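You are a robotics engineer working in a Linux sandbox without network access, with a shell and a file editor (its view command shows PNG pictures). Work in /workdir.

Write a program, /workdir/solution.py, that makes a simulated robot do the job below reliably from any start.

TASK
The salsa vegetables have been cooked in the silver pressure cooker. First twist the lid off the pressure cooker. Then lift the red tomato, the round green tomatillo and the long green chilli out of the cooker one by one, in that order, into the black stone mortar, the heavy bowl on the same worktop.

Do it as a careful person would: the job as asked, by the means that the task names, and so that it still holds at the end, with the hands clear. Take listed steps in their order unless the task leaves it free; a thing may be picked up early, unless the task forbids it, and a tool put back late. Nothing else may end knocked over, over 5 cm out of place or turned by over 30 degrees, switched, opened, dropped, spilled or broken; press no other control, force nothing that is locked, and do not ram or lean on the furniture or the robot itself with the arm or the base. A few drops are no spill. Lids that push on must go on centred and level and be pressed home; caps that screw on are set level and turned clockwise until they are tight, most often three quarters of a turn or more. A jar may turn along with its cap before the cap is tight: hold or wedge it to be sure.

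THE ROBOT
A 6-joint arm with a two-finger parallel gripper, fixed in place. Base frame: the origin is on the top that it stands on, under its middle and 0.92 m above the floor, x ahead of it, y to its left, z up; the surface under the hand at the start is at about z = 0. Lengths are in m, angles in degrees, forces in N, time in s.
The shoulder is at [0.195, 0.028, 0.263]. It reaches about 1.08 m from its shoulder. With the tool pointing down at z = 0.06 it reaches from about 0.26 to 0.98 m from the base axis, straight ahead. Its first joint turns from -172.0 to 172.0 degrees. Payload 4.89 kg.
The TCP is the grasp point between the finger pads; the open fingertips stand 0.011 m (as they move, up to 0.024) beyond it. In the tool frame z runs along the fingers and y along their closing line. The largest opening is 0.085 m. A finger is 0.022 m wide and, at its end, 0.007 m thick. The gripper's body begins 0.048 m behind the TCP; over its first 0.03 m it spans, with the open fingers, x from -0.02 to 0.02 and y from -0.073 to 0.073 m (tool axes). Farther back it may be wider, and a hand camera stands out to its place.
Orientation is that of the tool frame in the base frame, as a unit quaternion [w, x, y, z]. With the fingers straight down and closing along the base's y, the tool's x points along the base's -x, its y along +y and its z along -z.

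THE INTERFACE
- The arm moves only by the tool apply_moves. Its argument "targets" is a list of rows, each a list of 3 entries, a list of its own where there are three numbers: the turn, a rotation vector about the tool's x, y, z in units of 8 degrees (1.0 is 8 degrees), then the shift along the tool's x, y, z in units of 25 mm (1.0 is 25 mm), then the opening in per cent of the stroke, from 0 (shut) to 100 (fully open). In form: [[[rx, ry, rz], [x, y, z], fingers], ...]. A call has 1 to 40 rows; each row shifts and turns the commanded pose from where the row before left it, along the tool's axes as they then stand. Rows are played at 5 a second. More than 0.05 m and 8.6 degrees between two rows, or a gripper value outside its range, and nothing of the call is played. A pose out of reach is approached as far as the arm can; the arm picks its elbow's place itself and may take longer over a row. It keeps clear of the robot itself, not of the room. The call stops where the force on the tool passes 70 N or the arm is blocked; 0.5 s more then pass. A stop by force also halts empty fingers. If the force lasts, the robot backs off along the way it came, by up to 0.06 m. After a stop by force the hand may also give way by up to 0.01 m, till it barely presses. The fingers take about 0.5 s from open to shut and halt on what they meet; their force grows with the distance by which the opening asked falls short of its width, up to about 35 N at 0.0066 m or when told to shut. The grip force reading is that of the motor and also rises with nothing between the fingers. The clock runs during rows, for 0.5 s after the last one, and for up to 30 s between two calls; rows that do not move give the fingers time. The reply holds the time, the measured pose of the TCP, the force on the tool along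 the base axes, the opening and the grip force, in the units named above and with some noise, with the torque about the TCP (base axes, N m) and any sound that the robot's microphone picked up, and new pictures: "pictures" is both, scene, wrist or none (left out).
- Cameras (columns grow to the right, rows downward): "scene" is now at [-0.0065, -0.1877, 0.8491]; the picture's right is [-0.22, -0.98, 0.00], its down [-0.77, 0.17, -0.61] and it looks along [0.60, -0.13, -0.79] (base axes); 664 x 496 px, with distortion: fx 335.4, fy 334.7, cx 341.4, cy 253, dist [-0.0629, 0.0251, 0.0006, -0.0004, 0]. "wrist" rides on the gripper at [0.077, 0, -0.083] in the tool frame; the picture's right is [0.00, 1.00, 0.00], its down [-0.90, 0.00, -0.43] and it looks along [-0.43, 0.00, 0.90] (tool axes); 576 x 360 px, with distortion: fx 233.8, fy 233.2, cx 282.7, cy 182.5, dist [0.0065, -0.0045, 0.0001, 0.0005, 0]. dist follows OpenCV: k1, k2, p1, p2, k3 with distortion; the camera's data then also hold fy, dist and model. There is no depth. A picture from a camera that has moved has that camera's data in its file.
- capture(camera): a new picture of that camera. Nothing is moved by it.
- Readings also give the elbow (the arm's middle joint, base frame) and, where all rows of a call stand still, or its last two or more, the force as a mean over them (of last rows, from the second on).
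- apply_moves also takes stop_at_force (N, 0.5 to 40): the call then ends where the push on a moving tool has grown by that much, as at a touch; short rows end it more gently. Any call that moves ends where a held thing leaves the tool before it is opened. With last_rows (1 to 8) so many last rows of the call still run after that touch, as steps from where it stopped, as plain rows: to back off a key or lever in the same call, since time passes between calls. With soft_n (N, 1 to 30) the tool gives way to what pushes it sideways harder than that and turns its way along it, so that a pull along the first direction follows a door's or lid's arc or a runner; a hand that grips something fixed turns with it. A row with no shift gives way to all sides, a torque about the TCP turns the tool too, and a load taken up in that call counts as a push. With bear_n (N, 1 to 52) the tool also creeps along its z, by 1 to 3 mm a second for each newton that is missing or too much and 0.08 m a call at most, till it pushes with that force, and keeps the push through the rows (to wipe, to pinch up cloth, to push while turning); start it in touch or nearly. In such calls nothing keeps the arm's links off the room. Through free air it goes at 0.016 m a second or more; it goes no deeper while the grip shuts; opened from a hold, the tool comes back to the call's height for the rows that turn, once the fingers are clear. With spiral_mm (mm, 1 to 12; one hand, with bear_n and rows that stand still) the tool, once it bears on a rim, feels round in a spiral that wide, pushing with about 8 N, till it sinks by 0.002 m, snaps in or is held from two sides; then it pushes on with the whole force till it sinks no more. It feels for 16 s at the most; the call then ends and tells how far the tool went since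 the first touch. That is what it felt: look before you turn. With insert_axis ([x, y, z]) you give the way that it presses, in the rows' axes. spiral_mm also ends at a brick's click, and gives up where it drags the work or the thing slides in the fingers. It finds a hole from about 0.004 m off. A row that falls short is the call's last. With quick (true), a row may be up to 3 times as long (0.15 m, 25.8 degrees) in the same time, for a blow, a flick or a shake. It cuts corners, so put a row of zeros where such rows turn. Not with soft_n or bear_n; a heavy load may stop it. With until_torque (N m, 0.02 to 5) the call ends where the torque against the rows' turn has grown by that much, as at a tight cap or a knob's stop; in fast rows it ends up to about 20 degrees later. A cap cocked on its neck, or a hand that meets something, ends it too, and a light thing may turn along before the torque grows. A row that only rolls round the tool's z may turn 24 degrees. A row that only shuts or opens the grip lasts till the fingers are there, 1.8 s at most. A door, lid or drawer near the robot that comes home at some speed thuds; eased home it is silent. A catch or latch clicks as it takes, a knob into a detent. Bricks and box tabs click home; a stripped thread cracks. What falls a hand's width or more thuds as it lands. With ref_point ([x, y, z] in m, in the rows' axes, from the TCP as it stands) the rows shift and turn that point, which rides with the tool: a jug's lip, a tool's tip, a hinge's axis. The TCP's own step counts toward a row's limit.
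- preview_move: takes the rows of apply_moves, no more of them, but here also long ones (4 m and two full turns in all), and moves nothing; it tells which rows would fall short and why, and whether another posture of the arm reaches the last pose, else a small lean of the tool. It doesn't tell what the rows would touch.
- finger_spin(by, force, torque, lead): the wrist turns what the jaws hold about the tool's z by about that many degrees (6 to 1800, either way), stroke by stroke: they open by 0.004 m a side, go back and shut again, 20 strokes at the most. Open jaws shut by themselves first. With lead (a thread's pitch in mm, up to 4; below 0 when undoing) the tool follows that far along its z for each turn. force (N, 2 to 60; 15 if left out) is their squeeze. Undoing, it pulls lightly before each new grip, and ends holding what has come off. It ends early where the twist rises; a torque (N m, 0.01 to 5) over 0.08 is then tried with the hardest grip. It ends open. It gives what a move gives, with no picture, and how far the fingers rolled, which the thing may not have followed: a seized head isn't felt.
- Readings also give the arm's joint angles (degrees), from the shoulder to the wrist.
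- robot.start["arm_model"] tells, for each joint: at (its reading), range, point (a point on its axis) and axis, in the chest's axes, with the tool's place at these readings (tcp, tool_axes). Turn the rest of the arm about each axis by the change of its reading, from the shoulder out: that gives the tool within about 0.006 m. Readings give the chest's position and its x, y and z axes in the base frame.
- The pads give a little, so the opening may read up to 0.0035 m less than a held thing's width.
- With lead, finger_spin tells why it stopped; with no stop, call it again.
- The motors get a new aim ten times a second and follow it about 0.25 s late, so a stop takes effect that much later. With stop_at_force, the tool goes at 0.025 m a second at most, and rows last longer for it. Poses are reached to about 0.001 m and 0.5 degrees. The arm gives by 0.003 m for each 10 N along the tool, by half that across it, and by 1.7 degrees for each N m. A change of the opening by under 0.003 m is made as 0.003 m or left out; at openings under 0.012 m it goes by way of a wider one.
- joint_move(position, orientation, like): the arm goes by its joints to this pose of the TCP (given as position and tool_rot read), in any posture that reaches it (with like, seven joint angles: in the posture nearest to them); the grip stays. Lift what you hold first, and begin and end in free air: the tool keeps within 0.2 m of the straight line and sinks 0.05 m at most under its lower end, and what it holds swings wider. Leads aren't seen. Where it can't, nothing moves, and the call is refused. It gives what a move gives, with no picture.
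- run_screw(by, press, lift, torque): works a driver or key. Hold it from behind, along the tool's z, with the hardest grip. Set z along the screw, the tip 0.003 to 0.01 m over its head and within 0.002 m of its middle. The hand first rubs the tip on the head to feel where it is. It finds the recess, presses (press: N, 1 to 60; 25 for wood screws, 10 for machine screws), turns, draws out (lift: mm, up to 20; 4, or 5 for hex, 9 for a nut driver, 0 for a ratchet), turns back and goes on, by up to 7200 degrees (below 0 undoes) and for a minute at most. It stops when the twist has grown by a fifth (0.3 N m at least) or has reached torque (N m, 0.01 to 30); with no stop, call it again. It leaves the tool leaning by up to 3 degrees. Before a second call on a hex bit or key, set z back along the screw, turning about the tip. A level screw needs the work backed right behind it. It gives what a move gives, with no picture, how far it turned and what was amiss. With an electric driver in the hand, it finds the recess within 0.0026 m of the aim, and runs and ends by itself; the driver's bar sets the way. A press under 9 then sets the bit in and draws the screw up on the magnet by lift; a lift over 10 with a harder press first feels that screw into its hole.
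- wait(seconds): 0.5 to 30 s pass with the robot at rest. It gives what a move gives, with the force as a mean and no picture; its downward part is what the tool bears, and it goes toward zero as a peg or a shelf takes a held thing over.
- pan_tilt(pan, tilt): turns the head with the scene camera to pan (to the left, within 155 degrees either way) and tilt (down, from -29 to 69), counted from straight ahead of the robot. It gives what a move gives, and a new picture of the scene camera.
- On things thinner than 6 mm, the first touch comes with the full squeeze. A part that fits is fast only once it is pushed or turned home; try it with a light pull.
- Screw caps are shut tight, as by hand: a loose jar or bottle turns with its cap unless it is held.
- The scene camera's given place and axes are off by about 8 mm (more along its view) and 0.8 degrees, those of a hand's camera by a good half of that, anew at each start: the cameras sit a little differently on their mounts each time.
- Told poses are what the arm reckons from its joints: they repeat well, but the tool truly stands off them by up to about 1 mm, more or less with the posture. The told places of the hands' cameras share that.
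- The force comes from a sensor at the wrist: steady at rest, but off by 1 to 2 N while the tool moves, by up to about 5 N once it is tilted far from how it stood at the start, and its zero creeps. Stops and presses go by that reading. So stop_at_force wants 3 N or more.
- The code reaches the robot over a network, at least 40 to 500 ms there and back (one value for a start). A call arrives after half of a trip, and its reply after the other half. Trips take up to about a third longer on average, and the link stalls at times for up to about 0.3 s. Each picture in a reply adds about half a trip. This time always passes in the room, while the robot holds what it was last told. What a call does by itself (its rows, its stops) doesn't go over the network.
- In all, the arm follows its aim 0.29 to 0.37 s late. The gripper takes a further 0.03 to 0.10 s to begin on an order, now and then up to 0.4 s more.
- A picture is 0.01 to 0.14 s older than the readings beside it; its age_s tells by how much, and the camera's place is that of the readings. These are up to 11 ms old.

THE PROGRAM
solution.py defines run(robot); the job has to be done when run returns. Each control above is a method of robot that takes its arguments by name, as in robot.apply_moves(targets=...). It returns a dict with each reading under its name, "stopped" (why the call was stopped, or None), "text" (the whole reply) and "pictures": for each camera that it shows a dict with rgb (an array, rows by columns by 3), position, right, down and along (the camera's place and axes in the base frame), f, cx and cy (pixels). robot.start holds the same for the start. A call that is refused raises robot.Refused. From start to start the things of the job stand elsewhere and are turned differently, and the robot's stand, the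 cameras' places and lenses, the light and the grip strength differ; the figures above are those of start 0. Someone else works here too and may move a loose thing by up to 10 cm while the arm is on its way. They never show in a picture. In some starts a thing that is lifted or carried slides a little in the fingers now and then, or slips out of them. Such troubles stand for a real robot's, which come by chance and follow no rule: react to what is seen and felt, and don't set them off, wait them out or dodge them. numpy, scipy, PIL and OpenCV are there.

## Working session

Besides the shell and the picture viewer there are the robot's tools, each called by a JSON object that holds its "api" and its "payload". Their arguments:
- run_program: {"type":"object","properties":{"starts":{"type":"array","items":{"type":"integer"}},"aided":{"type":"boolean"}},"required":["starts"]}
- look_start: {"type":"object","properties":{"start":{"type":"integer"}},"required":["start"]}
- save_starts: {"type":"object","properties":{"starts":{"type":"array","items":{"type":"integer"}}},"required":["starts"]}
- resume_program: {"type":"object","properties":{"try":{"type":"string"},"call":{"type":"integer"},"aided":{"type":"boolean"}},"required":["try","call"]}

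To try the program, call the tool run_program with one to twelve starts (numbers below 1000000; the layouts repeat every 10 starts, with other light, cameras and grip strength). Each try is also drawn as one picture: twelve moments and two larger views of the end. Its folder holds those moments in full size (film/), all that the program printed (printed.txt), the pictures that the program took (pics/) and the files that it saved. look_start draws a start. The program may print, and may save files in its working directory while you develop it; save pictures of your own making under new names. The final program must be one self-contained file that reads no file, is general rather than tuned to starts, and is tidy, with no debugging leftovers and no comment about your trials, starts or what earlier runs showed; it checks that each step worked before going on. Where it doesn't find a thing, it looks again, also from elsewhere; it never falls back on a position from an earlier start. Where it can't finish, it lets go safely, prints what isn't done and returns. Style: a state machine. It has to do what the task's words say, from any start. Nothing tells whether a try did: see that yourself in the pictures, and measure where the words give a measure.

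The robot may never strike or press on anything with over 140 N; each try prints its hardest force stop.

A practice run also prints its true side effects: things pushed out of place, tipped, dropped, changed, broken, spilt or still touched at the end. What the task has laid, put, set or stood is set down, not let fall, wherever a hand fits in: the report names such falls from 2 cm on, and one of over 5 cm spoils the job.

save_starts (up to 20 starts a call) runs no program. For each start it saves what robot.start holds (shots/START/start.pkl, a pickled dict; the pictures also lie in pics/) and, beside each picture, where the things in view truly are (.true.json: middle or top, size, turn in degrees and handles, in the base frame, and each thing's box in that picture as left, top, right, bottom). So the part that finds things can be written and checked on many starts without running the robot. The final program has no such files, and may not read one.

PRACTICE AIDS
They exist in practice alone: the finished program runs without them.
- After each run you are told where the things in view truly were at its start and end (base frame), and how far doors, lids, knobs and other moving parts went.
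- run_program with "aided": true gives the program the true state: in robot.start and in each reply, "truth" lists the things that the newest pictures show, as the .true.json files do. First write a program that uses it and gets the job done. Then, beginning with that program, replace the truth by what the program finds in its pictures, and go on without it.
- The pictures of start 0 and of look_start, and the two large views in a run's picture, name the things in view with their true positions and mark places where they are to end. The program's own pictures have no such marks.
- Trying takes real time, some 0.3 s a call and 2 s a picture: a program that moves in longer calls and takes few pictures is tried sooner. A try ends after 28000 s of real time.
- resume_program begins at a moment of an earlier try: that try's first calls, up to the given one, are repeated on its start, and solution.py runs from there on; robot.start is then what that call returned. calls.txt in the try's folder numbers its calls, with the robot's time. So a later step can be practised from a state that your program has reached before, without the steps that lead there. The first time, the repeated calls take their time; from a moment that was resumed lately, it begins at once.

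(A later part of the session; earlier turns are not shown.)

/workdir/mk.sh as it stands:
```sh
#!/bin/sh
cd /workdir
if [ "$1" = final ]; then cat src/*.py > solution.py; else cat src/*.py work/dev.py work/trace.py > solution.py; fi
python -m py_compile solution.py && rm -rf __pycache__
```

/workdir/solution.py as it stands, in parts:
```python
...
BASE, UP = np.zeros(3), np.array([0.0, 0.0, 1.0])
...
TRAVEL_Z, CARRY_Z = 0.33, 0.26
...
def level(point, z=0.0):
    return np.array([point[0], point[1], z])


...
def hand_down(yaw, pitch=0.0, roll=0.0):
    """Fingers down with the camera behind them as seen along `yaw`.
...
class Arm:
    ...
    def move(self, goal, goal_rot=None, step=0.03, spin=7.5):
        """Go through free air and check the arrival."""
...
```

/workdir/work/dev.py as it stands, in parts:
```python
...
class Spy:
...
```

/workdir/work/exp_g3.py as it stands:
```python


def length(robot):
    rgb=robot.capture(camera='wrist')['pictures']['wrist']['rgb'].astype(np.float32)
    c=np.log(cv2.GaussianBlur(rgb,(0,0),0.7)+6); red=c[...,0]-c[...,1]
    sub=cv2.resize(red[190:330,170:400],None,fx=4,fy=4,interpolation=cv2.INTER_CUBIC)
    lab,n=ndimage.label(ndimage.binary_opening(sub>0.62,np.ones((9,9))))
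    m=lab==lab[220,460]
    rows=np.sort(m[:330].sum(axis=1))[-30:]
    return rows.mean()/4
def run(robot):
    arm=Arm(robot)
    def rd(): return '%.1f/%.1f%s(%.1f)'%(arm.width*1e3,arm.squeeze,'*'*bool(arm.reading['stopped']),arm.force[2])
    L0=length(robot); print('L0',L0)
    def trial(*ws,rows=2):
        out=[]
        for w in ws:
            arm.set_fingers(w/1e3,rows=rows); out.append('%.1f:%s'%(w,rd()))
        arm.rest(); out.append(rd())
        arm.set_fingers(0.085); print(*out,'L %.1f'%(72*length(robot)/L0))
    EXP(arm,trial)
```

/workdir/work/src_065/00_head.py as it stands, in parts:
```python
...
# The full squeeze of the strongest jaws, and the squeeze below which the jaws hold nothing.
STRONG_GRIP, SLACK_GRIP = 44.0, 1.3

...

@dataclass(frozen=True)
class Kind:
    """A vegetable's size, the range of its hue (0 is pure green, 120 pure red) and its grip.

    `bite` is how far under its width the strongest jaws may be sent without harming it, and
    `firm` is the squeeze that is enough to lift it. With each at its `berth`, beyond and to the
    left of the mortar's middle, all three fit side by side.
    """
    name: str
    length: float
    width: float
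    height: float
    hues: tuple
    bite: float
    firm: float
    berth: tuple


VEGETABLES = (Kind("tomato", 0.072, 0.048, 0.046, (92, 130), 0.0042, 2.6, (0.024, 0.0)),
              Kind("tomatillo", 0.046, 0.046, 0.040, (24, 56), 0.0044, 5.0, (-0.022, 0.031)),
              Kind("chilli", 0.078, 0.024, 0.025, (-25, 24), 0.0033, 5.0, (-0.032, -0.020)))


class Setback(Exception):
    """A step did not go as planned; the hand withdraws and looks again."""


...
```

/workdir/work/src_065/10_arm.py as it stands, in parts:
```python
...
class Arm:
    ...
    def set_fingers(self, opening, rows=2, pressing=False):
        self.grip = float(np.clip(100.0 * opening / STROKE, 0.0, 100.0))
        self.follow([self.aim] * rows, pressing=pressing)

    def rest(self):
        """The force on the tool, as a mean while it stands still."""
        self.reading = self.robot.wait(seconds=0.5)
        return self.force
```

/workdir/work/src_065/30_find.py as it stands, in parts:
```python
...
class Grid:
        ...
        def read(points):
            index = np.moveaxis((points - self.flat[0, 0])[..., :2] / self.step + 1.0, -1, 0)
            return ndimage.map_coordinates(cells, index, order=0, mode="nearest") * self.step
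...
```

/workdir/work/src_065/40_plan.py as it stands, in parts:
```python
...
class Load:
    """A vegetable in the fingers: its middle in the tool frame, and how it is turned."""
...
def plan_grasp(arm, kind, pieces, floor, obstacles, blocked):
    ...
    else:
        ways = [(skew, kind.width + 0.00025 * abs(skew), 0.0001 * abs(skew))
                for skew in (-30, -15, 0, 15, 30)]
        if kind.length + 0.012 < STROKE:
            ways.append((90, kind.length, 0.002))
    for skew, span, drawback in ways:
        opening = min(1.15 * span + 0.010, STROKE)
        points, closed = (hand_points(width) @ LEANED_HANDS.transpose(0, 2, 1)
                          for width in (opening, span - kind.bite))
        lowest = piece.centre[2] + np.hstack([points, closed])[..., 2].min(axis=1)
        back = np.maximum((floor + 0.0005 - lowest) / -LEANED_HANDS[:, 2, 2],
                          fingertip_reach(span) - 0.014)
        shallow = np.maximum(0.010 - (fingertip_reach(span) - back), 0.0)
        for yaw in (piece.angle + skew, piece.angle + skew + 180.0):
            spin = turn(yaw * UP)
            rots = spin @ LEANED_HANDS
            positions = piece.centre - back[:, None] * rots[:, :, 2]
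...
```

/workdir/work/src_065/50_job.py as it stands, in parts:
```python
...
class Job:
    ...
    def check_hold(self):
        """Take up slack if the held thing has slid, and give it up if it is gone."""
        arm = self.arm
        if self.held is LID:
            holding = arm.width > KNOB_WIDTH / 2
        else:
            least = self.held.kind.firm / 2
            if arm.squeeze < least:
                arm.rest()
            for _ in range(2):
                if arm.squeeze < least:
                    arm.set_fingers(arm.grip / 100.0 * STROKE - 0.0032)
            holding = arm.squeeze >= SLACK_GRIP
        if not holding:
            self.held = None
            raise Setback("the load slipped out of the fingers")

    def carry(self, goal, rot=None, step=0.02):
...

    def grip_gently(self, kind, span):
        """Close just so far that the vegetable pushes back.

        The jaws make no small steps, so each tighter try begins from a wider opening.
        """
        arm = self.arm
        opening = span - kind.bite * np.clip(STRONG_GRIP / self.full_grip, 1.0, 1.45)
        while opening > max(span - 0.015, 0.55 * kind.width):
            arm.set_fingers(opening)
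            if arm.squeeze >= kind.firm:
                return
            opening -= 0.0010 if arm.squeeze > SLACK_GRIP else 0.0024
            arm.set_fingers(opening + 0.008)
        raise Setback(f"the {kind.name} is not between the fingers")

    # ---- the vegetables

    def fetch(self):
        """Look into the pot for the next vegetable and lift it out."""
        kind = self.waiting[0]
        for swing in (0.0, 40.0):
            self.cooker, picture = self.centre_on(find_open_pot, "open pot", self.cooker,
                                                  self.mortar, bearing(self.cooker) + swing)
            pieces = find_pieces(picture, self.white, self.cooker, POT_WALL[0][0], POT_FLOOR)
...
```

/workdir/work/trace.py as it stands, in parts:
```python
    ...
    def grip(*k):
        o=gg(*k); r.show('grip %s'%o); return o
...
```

{"api": "resume_program", "payload": {"try": "066_start34", "call": 60, "aided": true}}

```text
start 34: the program ran to its end; ended at 302 s after 121 calls; force stops 0; side effects: none; picture: runs/075_start34/film.png
truly, at the start (base frame, m): pressure cooker middle [0.569, -0.456, 0.075], turned 45.0 degrees; lava stone mortar middle [0.828, 0.152, 0.05], turned 47.0 degrees; pressure cooker lid middle [0.565, -0.452, 0.178], turned 45.0 degrees
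truly, at the end (base frame, m): pressure cooker middle [0.567, -0.456, 0.075], turned 42.0 degrees; plum tomato middle [0.487, -0.365, 0.029], turned 41.0 degrees; lava stone mortar middle [0.828, 0.152, 0.05], turned 47.0 degrees; tomatillo middle [0.52, -0.404, 0.026], turned 42.0 degrees; jalapeno chilli middle [0.548, -0.435, 0.019], turned 42.0 degrees; pressure cooker lid middle [0.594, -0.133, 0.028], turned 86.0 degrees; flour cupboard drawer middle [0.686, -0.544, -0.145], slid to 0.0 (shut 0.0, open 0.39)
truly, parts that move: flour cupboard drawer slides from 0 (shut) to 390 (open) mm: 0 at the start, 0 to 0 on the way, 0 at the end
L0 143.95833333333334
70.8:71.4/0.1(0.3) 67.6:68.8/0.2*(-1.2) 68.8/1.8(-0.3) L 69.6
70.8:71.1/0.2(-0.6) 67.6:68.0/4.0(1.5) 68.0/4.2(1.6) L 69.1
70.8:71.1/0.1(0.0) 67.6:68.0/3.6(3.0) 68.0/3.7(2.6) L 71.3
70.8:71.1/0.2(-0.4) 67.6:68.0/3.6(1.5) 68.0/3.2(1.8) L 70.6
70.8:71.1/0.1(-0.1) 67.6:68.0/3.2(1.5) 68.0/3.4(1.5) L 70.8
70.8:71.1/0.1(0.3) 67.6:68.0/3.6(1.8) 68.0/3.4(2.4) L 68.9
70.8:71.1/0.0(0.2) 67.6:68.4/0.0*(-1.3) 68.8/0.8(-1.2) L 68.0
70.8:71.1/0.0(-0.6) 67.6:70.3/0.0*(-0.3) 68.0/2.0(0.8) L 67.1
70.8:70.7/0.0(-0.3) 67.6:68.4/0.7*(-0.8) 68.8/0.4(-0.7) L 69.9
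70.8:71.1/0.1(-0.2) 67.6:68.4/0.2*(-0.2) 68.4/1.2(-0.7) L 68.2
70.2:70.3/0.1(-0.5) 67.0:69.5/0.1*(0.2) 67.6/2.4(1.9) L 67.6
70.2:70.3/0.1(0.2) 67.0:67.6/0.5*(-0.6) 68.0/0.8(-1.2) L 68.1
70.2:70.3/0.0(-0.3) 67.0:68.0/0.8*(-0.1) 68.0/0.9(-0.4) L 66.7
70.2:69.9/0.1(-0.4) 67.0:67.6/1.6(0.6) 67.6/2.0(0.6) L 65.4
70.2:70.3/0.0(-0.5) 67.0:66.9/3.5(1.1) 66.9/4.0(1.4) L 67.4
70.2:70.3/0.0(-0.5) 67.0:68.0/1.6(-0.4) 68.0/1.6(-0.4) L 68.8
70.2:70.3/0.0(-0.4) 67.0:66.9/3.9(1.7) 66.9/3.2(1.4) L 65.5
70.2:70.3/0.0(-0.5) 67.0:66.9/3.3(1.1) 66.9/3.5(1.1) L 67.2
69.6:70.3/0.1(-0.2) 66.4:67.3/2.1(-0.1) 67.3/2.1(-0.2) L 66.7
69.6:69.9/0.0(-0.6) 66.4:66.9/2.8(1.3) 66.9/3.5(1.2) L 63.7
69.6:70.3/0.0(-0.5) 66.4:67.3/2.5(0.8) 67.3/2.5(1.1) L 67.7
69.6:69.9/0.0(-0.7) 66.4:67.6/1.1*(-0.4) 67.6/0.7(-0.6) L 67.3
69.6:70.3/0.0(-0.3) 66.4:67.3/2.0(1.3) 67.3/2.0(1.3) L 67.1
69.6:69.9/0.0(0.0) 66.4:66.9/3.3(1.5) 66.9/4.2(1.8) L 66.5
```

```bash
cd /workdir; cat src/00_head.py src/10_arm.py work/exp_g3.py > solution.py; cat >> solution.py <<'E'
def EXP(arm,trial):
    for w in [66.5,66,65.5]+[65]*16:
        trial(w+7,w)
E
cat > work/t31.py <<'E'
import glob,re,sys
name=sys.argv[1]; lim={'tomatillo':46,'chilli':23}[name]
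for d in sorted(glob.glob('runs/*/trace.txt')):
    t=open(d).read().split('\n'); full=None
    for i,l in enumerate(t):
        if l.startswith('> lay_lid_down') and full is None: full=t[i-1].split()[-1]
        if "plan_grasp ('%s'"%name in l:
            out=[]; on=False
            for m in t[i+1:i+45]:
                if m.startswith('> check') or m.startswith('> with') or m.startswith('> fetch'): break
                r=re.search(r'rows (\d+) g ([\d.]+) .*\] \[.*\] ([\d.]+) ([\d.]+) (.*)',m)
                if r and (on or float(r[2])<lim):
                    on=True; out.append('%s:%.1f/%s%s'%(r[2],1e3*float(r[3]),r[4],'*' if 'left' in r[5] else ''))
            if out: print(d[5:-10],full,' '.join(out[:7]),'..',*out[-4:-2])
E
python work/t31.py tomatillo; python work/t31.py chilli
```

```text
048_start20 33.3 41.8:43.2/2.6* 41.8:43.2/2.5 41.8:43.2/1.8 41.8:42.8/1.6 41.8:41.6/0.0* 38.6:38.8/0.1 35.4:35.6/0.0 .. 41.8:42.8/1.6 41.8:41.6/0.0*
048_start21 29.9 41.8:43.9/3.3 41.8:43.9/3.1 41.8:43.9/3.3 41.8:43.9/3.1 41.8:43.9/3.7 41.8:43.9/2.9 41.8:43.9/3.0 .. 41.8:43.9/3.0 41.8:43.9/3.5
048_start9 44.8 41.8:43.2/7.6 41.8:43.2/7.6 41.8:42.8/5.5 41.8:42.5/4.4 41.8:42.5/4.4 41.8:42.5/4.0 41.8:42.5/3.8 .. 41.8:42.5/3.8 41.8:42.5/4.2
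049_start20 32.6 40.1:43.2/8.6 40.1:43.2/8.4 40.1:43.2/7.8 40.1:42.8/8.1 40.1:42.8/7.9 40.1:42.8/8.3 40.1:42.8/7.9 .. 40.1:42.8/7.9 40.1:42.8/8.3
049_start22 32.7 40.1:43.2/8.5 40.1:43.2/8.6 40.1:43.2/8.4 40.1:43.2/8.8 40.1:43.2/8.6 40.1:43.2/8.5 40.1:43.2/8.6 .. 40.1:43.2/8.6 40.1:43.2/8.5
049_start23 31.6 39.9:43.6/8.6 39.9:43.2/8.0 39.9:43.2/8.4 39.9:43.2/8.1 39.9:43.2/7.6 39.9:43.2/7.6 39.9:43.2/8.0 .. 39.9:43.2/8.0 39.9:43.2/7.8
049_start24 33.7 40.3:43.3/7.2 40.3:43.3/7.3 40.3:43.3/6.9 40.3:43.3/6.8 40.3:43.3/6.4 40.3:43.3/7.4 40.3:43.3/6.8 .. 40.3:43.3/6.8 40.3:43.3/6.7
049_start25 32.8 40.1:43.1/6.7 40.1:43.1/7.2 40.1:43.1/7.0 40.1:43.1/7.1 40.1:43.1/7.0 40.1:43.1/7.2 40.1:43.1/7.3 .. 40.1:43.1/7.3 40.1:43.1/7.6
049_start26 38.4 41.0:43.2/5.5 41.0:43.2/5.2 41.0:43.2/5.2 41.0:42.8/4.6 41.0:42.8/4.6 41.0:42.8/4.5 41.0:42.8/4.4 .. 41.0:42.8/4.4 41.0:42.8/5.2
054_start0 34.9 40.3:42.3/4.8 47.3:47.6/0.0 39.3:42.0/7.8 39.3:42.0/8.1 39.3:41.3/6.9 54.1:54.2/0.0 54.1:54.2/0.0 .. 54.1:54.2/0.0 39.3:39.2/0.0
054_start1 31.7 39.9:42.8/8.1 39.9:42.8/8.1 39.9:42.8/7.1 55.5:55.7/0.0 55.5:55.7/0.0 39.9:39.5/0.0 36.7:36.9/0.1 .. 55.5:55.7/0.0 39.9:39.5/0.0
054_start1 31.7 39.9:42.8/6.7 39.9:42.8/6.9 39.9:42.8/7.0 39.9:42.0/5.2 39.9:42.0/5.7 39.9:42.0/5.5 39.9:42.0/5.1 .. 39.9:42.0/5.5 39.9:42.0/5.1
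054_start5 29.5 39.6:43.2/8.1 39.6:43.2/8.2 39.6:43.2/7.9 56.0:56.2/0.0 56.0:56.2/0.0 39.6:40.0/0.0 36.4:36.0/0.1 .. 56.0:56.2/0.0 39.6:40.0/0.0
054_start5 29.5 39.6:40.7/2.9 46.6:46.4/0.1 38.6:40.3/4.3 45.6:45.7/0.1 37.6:40.3/5.0 37.6:40.3/5.1 37.6:40.3/4.9 .. 37.6:40.0/5.1 37.6:40.0/4.7
054_start7 32.6 40.1:43.2/6.2 40.1:43.2/5.5 40.1:43.2/6.1 56.0:55.9/0.1 56.0:55.9/0.2 40.1:40.1/0.0 36.9:37.2/0.0 .. 56.0:55.9/0.2 40.1:40.1/0.0
054_start7 32.6 40.1:43.7/6.7 40.1:43.7/7.3 40.1:43.7/7.6 40.1:43.7/7.3 40.1:43.7/6.9 40.1:43.7/7.1 40.1:43.7/6.9 .. 40.1:43.7/7.1 40.1:43.7/6.9
055_start11 28.9 39.6:42.8/9.4 39.6:42.8/9.3 39.6:42.8/9.3 55.5:55.6/0.0 55.5:55.6/0.0 39.6:39.6/0.0 36.4:36.8/0.0 .. 55.5:55.6/0.0 39.6:39.6/0.0
055_start11 28.9 39.6:42.8/7.5 39.6:42.8/7.5 39.6:42.8/7.2 39.6:42.8/6.8 39.6:42.0/5.0 39.6:42.0/5.1 39.6:41.2/4.4 .. 39.6:41.2/3.9 39.6:41.2/4.3
055_start2 28.0 39.6:43.7/8.2 39.6:43.7/8.6 39.6:43.3/8.1 39.6:43.3/7.4 39.6:42.9/6.2 39.6:42.9/6.9 55.6:55.8/0.1 .. 55.6:55.8/0.1 39.6:39.8/0.1
055_start2 28.0 39.6:39.8/0.2 45.2:45.6/0.0 37.2:39.4/3.0 44.2:44.9/0.3 36.2:38.6/4.2 43.2:43.3/0.0 35.2:38.2/6.7 .. 35.2:38.2/6.4 35.2:38.2/6.6
055_start3 37.4 40.8:43.2/4.7 47.8:48.4/0.1 39.8:42.8/6.3 39.8:42.8/6.4 39.8:42.8/6.2 55.5:56.0/0.2 55.5:56.0/0.0 .. 55.5:56.0/0.0 39.8:40.0/0.0
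055_start3 37.4 40.8:43.2/4.5 47.8:48.4/0.0 39.8:42.8/5.1 39.8:42.8/5.6 39.8:42.8/6.2 39.8:42.8/5.7 39.8:42.8/5.5 .. 39.8:42.8/5.8 39.8:42.8/5.5
055_start6 38.2 40.9:43.5/5.7 40.9:43.5/4.8 40.9:43.5/4.9 56.2:56.4/0.1 56.2:56.4/0.2 40.9:40.5/0.0 37.7:37.5/0.1 .. 56.2:56.4/0.2 40.9:40.5/0.0
055_start6 38.2 40.9:42.1/2.1 47.9:47.5/0.1 39.9:41.6/4.7 46.9:46.7/0.2 38.9:41.6/5.7 38.9:41.3/5.2 38.9:41.3/4.9 .. 38.9:41.3/5.0 38.9:40.8/4.4
058_start8 None 41.6:42.9/2.0* 48.6:48.4/0.1 40.6:42.5/3.9 47.6:47.6/0.1 39.6:42.5/4.8 46.6:46.4/0.0 38.6:41.7/7.4 .. 38.6:40.6/4.1 38.6:40.6/4.3
061_start8 None 41.6:43.3/2.9 48.6:48.4/0.2 40.6:42.9/3.9 47.6:48.0/0.1 39.6:42.5/5.0 39.6:42.5/5.4 39.6:42.5/4.7 .. 39.6:41.7/3.0 39.6:41.3/2.4
064_start8 None 41.6:42.9/3.0 48.6:49.1/0.1 40.6:42.9/5.0 40.6:42.9/5.1 40.6:42.9/5.3 40.6:42.9/4.4 40.6:42.9/5.2 .. 40.6:42.9/4.4 40.6:42.5/4.6
065_start8 None 41.6:43.3/3.1 48.6:48.4/0.1 40.6:42.9/4.2 47.6:48.0/0.1 39.6:42.9/5.0 39.6:42.9/4.9 39.6:42.9/5.2 .. 39.6:41.7/2.1 39.6:41.0/10.1
066_start27 33.5 40.3:43.2/8.2 40.3:43.2/8.1 40.3:42.9/8.2 40.3:42.9/7.9 40.3:42.9/7.8 40.3:42.9/7.5 40.3:42.2/6.5 .. 40.3:42.2/6.6 40.3:42.2/5.8
066_start28 29.2 39.6:43.2/7.6 39.6:43.2/7.4 39.6:43.2/7.6 39.6:43.2/7.3 39.6:43.2/7.8 39.6:43.2/7.4 39.6:43.2/7.3 .. 39.6:43.2/7.4 39.6:43.2/7.8
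066_start29 33.8 40.3:43.7/6.9 40.3:43.7/7.5 40.3:43.7/7.5 40.3:43.7/7.3 40.3:43.7/6.9 40.3:43.7/7.4 40.3:43.7/7.1 .. 40.3:43.7/7.7 40.3:43.7/6.9
066_start32 39.0 41.0:43.7/4.6 48.0:48.6/0.1 40.0:42.9/10.0 40.0:42.9/10.4 40.0:42.9/9.5 40.0:42.9/10.1 40.0:42.9/10.2 .. 40.0:42.9/10.3 40.0:42.9/9.8
066_start34 36.6 40.7:43.7/8.8 40.7:43.7/8.4 40.7:43.7/8.0 40.7:43.7/8.5 40.7:43.7/8.2 40.7:43.7/7.4 40.7:43.7/8.0 .. 40.7:43.7/8.4 40.7:43.7/8.9
066_start40 31.0 39.8:43.2/9.2 39.8:43.2/9.4 39.8:43.2/9.3 39.8:43.2/9.1 39.8:43.2/8.8 39.8:43.2/8.6 39.8:43.2/8.6 .. 39.8:43.2/8.6 39.8:43.2/9.1
048_start20 33.3 19.8:22.4/9.1 19.8:22.4/8.9 19.8:22.0/7.4 19.8:22.0/7.4 19.8:22.0/7.4 19.8:21.6/8.0 19.8:21.6/7.7 .. 19.8:21.6/7.7 19.8:21.6/8.0
048_start21 29.9 19.8:22.9/7.3 19.8:22.9/7.1 19.8:22.9/6.7 19.8:22.9/7.3 19.8:22.3/5.9 19.8:22.3/6.4 19.8:22.3/6.1 .. 19.8:22.3/6.1 19.8:22.0/6.3
048_start9 44.8 19.8:22.5/10.3 19.8:22.5/10.3 19.8:22.5/10.4 19.8:22.5/9.6 19.8:22.5/10.3 19.8:22.5/9.7 19.8:22.0/10.2 .. 19.8:22.0/10.1 32.0:32.0/0.0
049_start20 32.6 19.5:22.4/7.5 19.5:22.4/7.0 19.5:22.4/6.5 19.5:22.0/6.6 19.5:22.0/7.6 19.5:22.0/6.9 19.5:22.0/7.0 .. 19.5:22.0/7.0 19.5:22.0/7.0
049_start22 32.7 19.6:22.3/7.5 19.6:22.3/7.0 19.6:22.3/7.4 19.6:22.3/7.3 19.6:22.0/7.5 19.6:22.0/7.3 19.6:22.0/6.7 .. 19.6:22.3/7.3 19.6:22.0/7.5
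049_start23 31.6 19.4:22.0/7.8 19.4:22.0/7.8 19.4:22.0/8.3 19.4:21.6/7.5 19.4:21.6/7.4 19.4:21.6/7.6 19.4:21.6/7.3 .. 19.4:21.6/7.3 19.4:21.6/7.0
049_start24 33.7 19.7:22.2/7.0 19.7:22.2/7.0 19.7:22.2/6.8 19.7:22.2/7.3 19.7:22.2/6.6 19.7:22.2/6.6 19.7:22.2/7.0 .. 19.7:22.2/7.0 19.7:22.2/7.1
049_start25 32.8 19.6:22.4/8.4 19.6:22.4/8.9 19.6:22.4/8.3 19.6:22.4/8.0 19.6:22.4/8.0 19.6:22.4/8.6 19.6:22.4/8.3 .. 19.6:22.4/8.3 19.6:22.4/8.4
049_start26 38.4 20.2:22.0/5.6 20.2:22.0/6.1 20.2:22.0/5.7 20.2:21.6/5.2 20.2:21.6/5.6 20.2:21.6/5.8 20.2:21.6/5.2 .. 20.2:21.6/5.2 20.2:21.6/5.7
054_start1 31.7 19.4:22.4/8.2 19.4:22.4/7.7 19.4:22.4/8.3 35.2:35.2/0.2 35.2:35.2/0.0 19.4:19.2/0.1 16.2:16.0/0.1 .. 35.2:35.2/0.0 19.4:19.2/0.1
054_start1 31.7 19.4:29.3/27.3 19.4:29.3/27.7 19.4:28.9/27.1 19.4:28.9/27.4 19.4:28.9/27.3 19.4:28.3/26.8 19.4:24.3/12.9 .. 19.4:28.9/27.4 19.4:28.9/27.3
054_start5 29.5 19.2:22.7/8.2 19.2:22.7/8.3 19.2:22.7/8.4 35.5:35.6/0.0 35.5:35.6/0.0 19.2:19.4/0.1 16.0:15.5/0.1 .. 35.5:35.6/0.0 19.2:19.4/0.1
054_start7 32.6 19.5:22.3/6.3 19.5:22.3/6.9 19.5:22.3/6.4 35.0:35.5/0.1 35.0:35.5/0.1 19.5:19.7/0.1 16.3:16.8/0.1 .. 35.0:35.5/0.1 19.5:19.7/0.1
055_start11 28.9 19.2:22.0/10.3 19.2:22.0/10.2 19.2:22.0/10.2 34.8:35.2/0.0 34.8:35.2/0.1 19.2:19.2/0.0 16.0:16.0/0.0 .. 34.8:35.2/0.1 19.2:19.2/0.0
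055_start11 28.9 19.2:23.7/17.4 19.2:23.7/17.1 19.2:23.7/17.8 19.2:23.7/18.1 19.2:23.7/17.8 19.2:23.7/17.5 19.2:23.7/17.5 .. 19.2:23.7/17.5 19.2:23.7/17.4
055_start2 28.0 19.2:22.6/7.7 19.2:22.6/7.6 19.2:22.2/7.2 19.2:22.2/7.3 19.2:22.2/7.4 19.2:22.2/7.1 19.2:22.2/7.1 .. 19.2:21.8/6.6 19.2:21.8/6.5
055_start3 37.4 20.1:22.0/6.1 20.1:22.0/5.9 20.1:22.0/5.6 34.8:34.5/0.0 34.8:34.5/0.1 20.1:20.4/0.2 16.9:17.2/0.0 .. 34.8:34.5/0.1 20.1:20.4/0.2
055_start3 37.4 20.1:25.2/18.5 20.1:25.2/18.5 20.1:25.2/18.0 20.1:25.2/17.7 20.1:24.4/14.7 20.1:24.4/14.8 20.1:24.1/15.1 .. 20.1:24.1/14.4 20.1:24.1/14.4
055_start6 38.2 20.2:22.4/6.9 20.2:22.4/6.8 20.2:22.4/6.9 35.2:35.6/0.1 35.2:35.6/0.0 20.2:20.5/0.0 17.0:17.5/0.1 .. 35.2:35.6/0.0 20.2:20.5/0.0
055_start6 38.2 20.2:24.8/14.1 20.2:24.8/13.6 20.2:24.8/13.9 20.2:24.8/14.0 20.2:24.8/13.9 20.2:24.8/13.3 20.2:24.8/13.8 .. 20.2:24.8/13.9 20.2:24.3/12.1
057_start8 None 22.4:24.6/4.3 29.4:29.3/0.1 21.4:24.6/7.6 21.4:24.6/7.5 21.4:24.6/7.3 21.4:24.6/7.5 21.4:24.6/8.0 .. 21.4:24.6/7.5 21.4:24.6/7.3
064_start8 None 20.7:21.8/2.3 27.7:28.1/0.1 19.7:21.8/4.6 26.7:26.5/0.0 18.7:21.5/8.0 18.7:21.5/8.0 18.7:21.5/7.4 .. 18.7:21.5/7.3 18.7:18.3/0.0*
064_start8 None 20.7:23.8/5.4 20.7:23.8/4.4 20.7:23.8/5.2 20.7:23.8/4.4 20.7:23.8/4.3 20.7:23.8/5.6 20.7:23.8/5.1 .. 20.7:23.8/5.0 20.7:23.8/4.2
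065_start8 None 20.7:22.6/5.5 20.7:22.6/5.0 20.7:22.6/5.4 20.7:22.6/5.8 20.7:22.6/5.1 20.7:22.6/5.0 20.7:22.6/5.9 .. 20.7:22.6/4.7 20.7:21.8/4.1
066_start27 33.5 19.7:22.4/9.1 19.7:22.4/8.6 19.7:21.8/7.8 19.7:21.8/7.7 19.7:21.8/7.8 19.7:21.8/7.4 19.7:21.8/7.9 .. 19.7:21.8/8.2 19.7:21.8/8.0
066_start28 29.2 19.2:22.1/5.0 19.2:22.1/4.9 19.2:22.1/4.9 19.2:22.1/5.0 19.2:22.1/4.9 19.2:22.1/5.4 19.2:22.1/5.2 .. 19.2:22.1/4.8 19.2:22.1/4.7
066_start29 33.8 19.7:22.4/6.7 19.7:22.4/6.7 19.7:22.4/7.0 19.7:22.4/7.0 19.7:22.4/6.9 19.7:22.4/7.5 19.7:22.4/6.9 .. 19.7:22.4/7.3 19.7:22.0/6.4
066_start32 39.0 20.3:22.8/7.3 20.3:22.8/7.2 20.3:22.8/7.1 20.3:22.8/7.5 20.3:22.4/6.9 20.3:22.4/6.5 20.3:22.4/7.2 .. 20.3:22.4/6.9 20.3:22.0/6.6
066_start34 36.6 20.0:22.4/6.1 20.0:22.4/6.2 20.0:22.4/6.0 20.0:22.4/6.5 20.0:22.4/6.4 20.0:22.4/6.2 20.0:22.4/6.4 .. 20.0:22.0/5.8 32.0:31.2/0.1
066_start40 31.0 19.3:22.3/8.6 19.3:22.1/8.4 19.3:22.1/7.5 19.3:22.1/7.9 19.3:22.1/8.3 19.3:22.1/8.2 19.3:22.1/7.8 .. 19.3:21.6/7.3 31.6:31.2/0.2
```

{"api": "resume_program", "payload": {"try": "066_start34", "call": 60, "aided": true}}

```text
start 34: the program ran to its end; ended at 281 s after 96 calls; force stops 0; side effects: none; picture: runs/076_start34/film.png
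truly, at the start (base frame, m): pressure cooker middle [0.569, -0.456, 0.075], turned 45.0 degrees; lava stone mortar middle [0.828, 0.152, 0.05], turned 47.0 degrees; pressure cooker lid middle [0.565, -0.452, 0.178], turned 45.0 degrees
truly, at the end (base frame, m): pressure cooker middle [0.567, -0.456, 0.075], turned 42.0 degrees; plum tomato middle [0.487, -0.366, 0.029], turned 40.0 degrees; lava stone mortar middle [0.828, 0.152, 0.05], turned 47.0 degrees; tomatillo middle [0.52, -0.404, 0.026], turned 42.0 degrees; jalapeno chilli middle [0.548, -0.435, 0.019], turned 42.0 degrees; pressure cooker lid middle [0.594, -0.133, 0.028], turned 86.0 degrees; flour cupboard drawer middle [0.686, -0.544, -0.145], slid to 0.0 (shut 0.0, open 0.39)
truly, parts that move: flour cupboard drawer slides from 0 (shut) to 390 (open) mm: 0 at the start, 0 to 0 on the way, 0 at the end
L0 143.95833333333334
73.5:74.5/0.1(0.2) 66.5:68.4/5.4(2.7) 68.4/5.5(2.9) L 72.1
73.0:73.0/0.0(0.3) 66.0:68.4/6.1(1.8) 68.4/6.2(2.1) L 71.0
72.5:72.6/0.1(0.2) 65.5:68.0/6.6(3.0) 68.0/6.6(2.6) L 69.4
72.0:72.6/0.1(0.0) 65.0:67.6/8.7(2.8) 67.6/8.6(2.6) L 69.5
72.0:72.6/0.2(0.4) 65.0:67.6/8.9(2.9) 67.6/9.0(3.4) L 72.7
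72.0:72.6/0.1(0.4) 65.0:67.6/9.1(3.1) 67.6/8.6(3.0) L 71.5
72.0:72.6/0.0(0.6) 65.0:67.6/9.1(3.6) 67.6/9.3(3.4) L 70.9
72.0:72.6/0.1(0.0) 65.0:68.0/7.9(2.7) 68.0/7.4(2.6) L 72.1
72.0:71.8/0.0(0.4) 65.0:67.6/8.7(3.1) 67.6/9.2(3.3) L 71.8
72.0:72.6/0.1(0.4) 65.0:67.6/9.6(3.5) 67.6/9.2(3.5) L 72.0
72.0:72.6/0.1(0.2) 65.0:67.6/8.3(2.5) 67.6/8.0(2.6) L 70.7
72.0:72.6/0.1(-0.2) 65.0:67.6/9.0(2.3) 67.6/9.0(2.8) L 71.6
72.0:72.6/0.1(-0.1) 65.0:67.6/8.5(3.1) 67.6/8.8(2.9) L 71.1
72.0:72.6/0.1(0.0) 65.0:67.6/9.4(2.5) 67.6/9.2(2.9) L 70.4
72.0:72.6/0.2(-0.3) 65.0:66.5/2.5*(0.5) 66.5/3.8(0.6) L 68.3
72.0:72.6/0.0(0.5) 65.0:66.5/1.0*(-0.7) 66.5/2.1(-0.4) L 66.7
72.0:71.8/0.1(0.1) 65.0:66.1/2.6(1.2) 66.1/2.4(1.2) L 66.8
72.0:72.6/0.0(-0.2) 65.0:66.1/2.0*(-0.7) 66.1/2.7(-0.2) L 67.3
72.0:72.6/0.0(-0.1) 65.0:66.1/1.8*(-0.7) 66.1/2.3(0.0) L 65.9
```

```bash
cd /workdir; sed -i "s/arm.set_fingers(0.085); print(\*out,'L %.1f'%(72\*length(robot)\/L0))/print(*out)/; s/    L0=length(robot); print('L0',L0)//" work/exp_g3.py; cat src/00_head.py src/10_arm.py work/exp_g3.py > solution.py; cat >> solution.py <<'E'
def EXP(arm,trial):
    for w in [67,66,65.5]+[65]*6+[64.4]*14:
        trial(w+7,w) if w<67 else trial(w)
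E
```

```text
(no output)
```

{"api": "resume_program", "payload": {"try": "066_start34", "call": 60, "aided": true}}

```text
start 34: the program ran to its end; ended at 250 s after 68 calls; force stops 0; side effects: plum tomato is still touched; picture: runs/077_start34/film.png
truly, at the start (base frame, m): pressure cooker middle [0.569, -0.456, 0.075], turned 45.0 degrees; lava stone mortar middle [0.828, 0.152, 0.05], turned 47.0 degrees; pressure cooker lid middle [0.565, -0.452, 0.178], turned 45.0 degrees
truly, at the end (base frame, m): pressure cooker middle [0.567, -0.456, 0.075], turned 42.0 degrees; plum tomato middle [0.486, -0.365, 0.029], turned 41.0 degrees; lava stone mortar middle [0.828, 0.152, 0.05], turned 47.0 degrees; tomatillo middle [0.52, -0.404, 0.026], turned 42.0 degrees; jalapeno chilli middle [0.548, -0.435, 0.019], turned 42.0 degrees; pressure cooker lid middle [0.594, -0.133, 0.028], turned 86.0 degrees; flour cupboard drawer middle [0.686, -0.544, -0.145], slid to 0.0 (shut 0.0, open 0.39)
truly, parts that move: flour cupboard drawer slides from 0 (shut) to 390 (open) mm: 0 at the start, 0 to 0 on the way, 0 at the end
67.0:68.0/2.3*(-1.0) 68.0/1.7(-0.8)
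73.0:73.7/0.2(-0.1) 66.0:67.3/4.5(1.2) 67.3/4.6(1.3)
72.5:72.6/0.1(0.0) 65.5:67.3/4.2(1.0) 67.3/4.1(1.4)
72.0:73.0/0.1(0.0) 65.0:66.1/3.1*(-1.2) 66.1/2.6(-0.9)
72.0:73.0/0.0(-0.3) 65.0:65.7/4.0(0.6) 65.7/4.0(0.3)
72.0:72.6/0.1(-0.2) 65.0:66.5/2.7(0.9) 66.5/2.9(0.9)
72.0:71.8/0.0(-0.7) 65.0:66.1/2.9(1.0) 66.1/3.2(0.9)
72.0:71.4/0.1(0.1) 65.0:66.1/2.6(0.5) 66.1/3.1(0.4)
72.0:73.0/0.1(0.0) 65.0:65.7/4.4(1.8) 65.7/3.5(1.8)
71.4:71.8/0.1(-0.1) 64.4:65.7/2.4*(-0.5) 65.7/2.1(0.1)
71.4:71.1/0.0(0.1) 64.4:65.7/2.2(1.2) 65.7/3.1(1.5)
71.4:71.1/0.0(-0.2) 64.4:65.7/3.5(1.6) 65.7/2.6(1.7)
71.4:71.8/0.1(0.1) 64.4:65.4/4.1(1.9) 65.4/3.6(2.0)
71.4:71.4/0.0(0.5) 64.4:65.7/2.5(1.4) 65.7/2.6(1.5)
71.4:71.1/0.1(0.8) 64.4:65.7/2.6(1.6) 65.7/2.7(1.8)
71.4:71.8/0.2(0.1) 64.4:65.0/4.2(1.6) 65.0/4.2(1.8)
71.4:71.4/0.1(0.3) 64.4:65.7/2.7(1.4) 65.7/2.7(2.0)
71.4:71.1/0.0(0.7) 64.4:65.7/3.0(2.0) 65.7/3.1(1.8)
71.4:71.8/0.0(0.4) 64.4:65.0/4.1(2.3) 65.0/3.9(2.1)
71.4:71.4/0.1(0.4) 64.4:65.7/3.3(1.7) 65.7/2.9(1.7)
71.4:71.1/0.0(0.7) 64.4:65.7/2.9(1.5) 65.7/3.2(2.3)
71.4:71.8/0.0(0.2) 64.4:65.4/3.0(2.0) 65.4/2.8(1.6)
71.4:71.4/0.1(0.2) 64.4:65.7/2.1(1.3) 65.7/2.5(1.8)
```

```bash
cd /workdir; python - <<'E'
p='src/00_head.py'; s=open(p).read()
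a=s.index('@dataclass(frozen=True)'); b=s.index('class Setback')
s=s[:a]+'''@dataclass(frozen=True)
class Kind:
    """A vegetable's size, the range of its hue (0 is pure green, 120 pure red) and its grip.

    `bites` are the usual and the greatest share of its width by which the jaws are sent under it.
    `squeezes` are the one that is enough to lift it and the one at which it is about to slip.
    With each at its `berth`, beyond and to the left of the mortar's middle, all three fit in.
    """
    name: str
    length: float
    width: float
    height: float
    hues: tuple
    bites: tuple
    squeezes: tuple
    berth: tuple


VEGETABLES = (
    Kind("tomato", 0.072, 0.048, 0.046, (92, 130), (0.056, 0.097), (2.6, 0.9), (0.024, 0.0)),
    Kind("tomatillo", 0.046, 0.046, 0.040, (24, 56), (0.096, 0.26), (5.0, 3.0), (-0.022, 0.031)),
    Kind("chilli", 0.078, 0.024, 0.025, (-25, 24), (0.138, 0.40), (5.0, 3.0), (-0.032, -0.020)),
)


'''+s[b:]
s=s.replace("STRONG_GRIP, SLACK_GRIP = 44.0, 1.3","STRONG_GRIP, SLACK_GRIP = 44.0, 0.8")
open(p,'w').write(s)

p='src/40_plan.py'; s=open(p).read()
s=s.replace("for width in (opening, span - kind.bite))","for width in (opening, span * (1.0 - kind.bites[0])))")
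open(p,'w').write(s)

p='src/50_job.py'; s=open(p).read()
s=s.replace("least = self.held.kind.firm / 2","least = self.held.kind.squeezes[1]")
a=s.index('    def grip_gently'); b=s.index('    # ---- the vegetables')
s=s[:a]+'''    def grip_gently(self, kind, span):
        """Close just so far that the vegetable pushes back, and never so far as to crush it.

        The jaws make no small steps, so each tighter try begins from a wider opening.
        """
        arm, (usual, most) = self.arm, kind.bites
        opening = span * (1.0 - usual * np.clip(STRONG_GRIP / self.full_grip, 1.0, 1.45))
        tightest = (span if span == kind.length else kind.width) * (1.0 - most)
        for _ in range(12):
            arm.set_fingers(opening)
            touching = arm.reading["stopped"] or arm.width > opening + 0.001
            arm.rest()
            if arm.squeeze >= kind.squeezes[0]:
                return
            touching = touching or arm.squeeze > SLACK_GRIP
            if opening == tightest and not touching:
                break
            opening = max(opening - (0.0007 if touching else 0.0024), tightest)
            arm.set_fingers(opening + 0.008)
        raise Setback(f"the {kind.name} is not between the fingers")

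'''+s[b:]
open(p,'w').write(s)
E
grep -n "\.bite\b\|\.firm" src/*.py; awk 'length>100' src/*.py; python - <<'E'
for span,u in ((72,0.056),(48,0.056),(55.5,0.056),(46,0.096),(24,0.138)):
    print(span,[round(span*(1-u*min(max(44/f,1),1.45)),1) for f in (28,33,38,45)])
E
```

```text
72 [66.2, 66.6, 67.3, 68.0]
48 [44.1, 44.4, 44.9, 45.3]
55.5 [51.0, 51.4, 51.9, 52.4]
46 [39.6, 40.1, 40.9, 41.6]
24 [19.2, 19.6, 20.2, 20.7]
```

```bash
cd /workdir; cat src/*.py work/dev.py > solution.py; cat >> solution.py <<'E'
def run(robot):
    r=Spy(robot); job=Job(r); arm=job.arm; job.full_grip=36.6; kind=VEGETABLES[0]
    p,R=arm.aim
    for k in range(8):
        job.grip_gently(kind,kind.length); print(k,arm.grip*0.85,arm.width,arm.squeeze,end=' | ')
        job.held=Load(kind,np.zeros(3),True)
        job.carry(p+0.03*UP,step=0.006); job.carry(level(p,CARRY_Z)); print(arm.width,arm.squeeze,end=' | ')
        job.carry([0.4,-0.2,CARRY_Z],hand_down(-20.),step=0.025); job.carry(level(p,CARRY_Z),R,step=0.025); print(arm.grip*0.85,arm.width,arm.squeeze)
        job.carry(p+0.02*UP); job.carry(p+0.001*UP,step=0.004); arm.set_fingers(0.085); arm.move(p)
E
```

```text
(no output)
```

{"api": "resume_program", "payload": {"try": "066_start34", "call": 60, "aided": true}}

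```text
start 34: the program ran to its end; ended at 409 s after 80 calls; force stops 0; side effects: none; picture: runs/078_start34/film.png
truly, at the start (base frame, m): pressure cooker middle [0.569, -0.456, 0.075], turned 45.0 degrees; lava stone mortar middle [0.828, 0.152, 0.05], turned 47.0 degrees; pressure cooker lid middle [0.565, -0.452, 0.178], turned 45.0 degrees
truly, at the end (base frame, m): pressure cooker middle [0.567, -0.456, 0.075], turned 42.0 degrees; plum tomato middle [0.484, -0.365, 0.029], turned 40.0 degrees; lava stone mortar middle [0.828, 0.152, 0.05], turned 47.0 degrees; tomatillo middle [0.52, -0.404, 0.026], turned 42.0 degrees; jalapeno chilli middle [0.548, -0.435, 0.019], turned 42.0 degrees; pressure cooker lid middle [0.594, -0.133, 0.028], turned 86.0 degrees; flour cupboard drawer middle [0.686, -0.544, -0.145], slid to 0.0 (shut 0.0, open 0.39)
truly, parts that move: flour cupboard drawer slides from 0 (shut) to 390 (open) mm: 0 at the start, 0 to 0 on the way, 0 at the end
0 67.15278688524589 0.0692 4.1 | 0.0688 3.6 | 67.15278688524589 0.0688 3.9
1 67.15278688524589 0.0692 4.3 | 0.0688 3.7 | 67.15278688524589 0.0688 3.4
2 67.15278688524589 0.0692 4.9 | 0.0688 3.9 | 67.15278688524589 0.0688 4.7
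3 67.15278688524589 0.0692 4.5 | 0.0688 3.8 | 67.15278688524589 0.0688 3.7
4 67.15278688524589 0.0692 4.7 | 0.0688 3.4 | 67.15278688524589 0.0688 3.9
5 67.15278688524589 0.0692 5.1 | 0.0688 3.5 | 67.15278688524589 0.0688 3.8
6 67.15278688524589 0.0692 4.2 | 0.0688 3.2 | 67.15278688524589 0.0688 3.5
7 67.15278688524589 0.0692 4.3 | 0.0688 3.9 | 67.15278688524589 0.0688 3.4
```

```bash
cd /workdir; cat src/*.py work/dev.py > solution.py; cat >> solution.py <<'E'
def run(robot):
    r=Spy(robot); job=Job(r); arm=job.arm; job.full_grip=36.6; kind=VEGETABLES[0]
    p,R=arm.aim
    arm.set_fingers(0.067); print(arm.width,arm.squeeze,arm.reading['stopped']); arm.set_fingers(0.074); arm.set_fingers(0.066); print(arm.width,arm.squeeze,arm.reading['stopped']); arm.set_fingers(0.085)
    for k in range(10):
        n=r.n; job.grip_gently(kind,kind.length); print(k,'calls',r.n-n,round(arm.grip*0.85,1),arm.width,arm.squeeze,end=' | ')
        job.held=Load(kind,np.zeros(3),True)
        job.carry(p+0.03*UP,step=0.006); job.carry(level(p,CARRY_Z)); print(arm.width,arm.squeeze,end=' | ')
        job.carry([0.4,-0.2,CARRY_Z],hand_down(-20.),step=0.025); job.carry(level(p,CARRY_Z),R,step=0.025); print(round(arm.grip*0.85,1),arm.width,arm.squeeze)
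        job.carry(p+0.02*UP); job.carry(p+0.001*UP,step=0.004); arm.set_fingers(0.085); arm.move(p)
E
```

```text
(no output)
```

{"api": "resume_program", "payload": {"try": "066_start34", "call": 60, "aided": true}}

```text
start 34: the program ran to its end; ended at 584 s after 173 calls; force stops 0; side effects: none; picture: runs/079_start34/film.png
truly, at the start (base frame, m): pressure cooker middle [0.569, -0.456, 0.075], turned 45.0 degrees; lava stone mortar middle [0.828, 0.152, 0.05], turned 47.0 degrees; pressure cooker lid middle [0.565, -0.452, 0.178], turned 45.0 degrees
truly, at the end (base frame, m): pressure cooker middle [0.567, -0.456, 0.075], turned 42.0 degrees; plum tomato middle [0.483, -0.362, 0.029], turned 39.0 degrees; lava stone mortar middle [0.828, 0.152, 0.05], turned 47.0 degrees; tomatillo middle [0.52, -0.404, 0.026], turned 42.0 degrees; jalapeno chilli middle [0.548, -0.435, 0.019], turned 42.0 degrees; pressure cooker lid middle [0.594, -0.133, 0.028], turned 86.0 degrees; flour cupboard drawer middle [0.686, -0.544, -0.145], slid to 0.0 (shut 0.0, open 0.39)
truly, parts that move: flour cupboard drawer slides from 0 (shut) to 390 (open) mm: 0 at the start, 0 to 0 on the way, 0 at the end
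0.068 2.3 stopped in row 2: the held thing left the tool; the commanded pose is now the measured one
0.0673 0.4 stopped in row 2: the held thing left the tool; the commanded pose is now the measured one
0 calls 11 65.1 0.0661 4.1 | 0.0661 3.5 | 65.1 0.0661 2.9
1 calls 11 65.1 0.0661 4.4 | 0.0657 3.7 | 65.1 0.0657 3.7
2 calls 5 65.0 0.0661 3.7 | 0.0657 3.8 | 65.0 0.0657 3.5
3 calls 8 65.8 0.0669 2.7 | 0.0669 1.7 | 65.8 0.0669 1.7
4 calls 8 65.0 0.0661 3.2 | 0.0661 3.1 | 65.0 0.0661 2.8
5 calls 11 65.1 0.0657 4.0 | 0.0657 3.5 | 65.1 0.0657 3.6
6 calls 14 65.0 0.0661 3.2 | 0.0661 3.0 | 65.0 0.0661 2.7
7 calls 5 65.0 0.0657 3.4 | 0.0657 3.2 | 65.0 0.0657 3.2
8 calls 8 65.0 0.0657 3.6 | 0.0654 3.4 | 65.0 0.0654 3.6
9 calls 8 65.0 0.0657 4.0 | 0.0654 3.2 | 65.0 0.0654 3.2
```

```bash
cd /workdir; rm -rf work/src_080; cp -r src work/src_080; ./mk.sh
```

```text
(no output)
```

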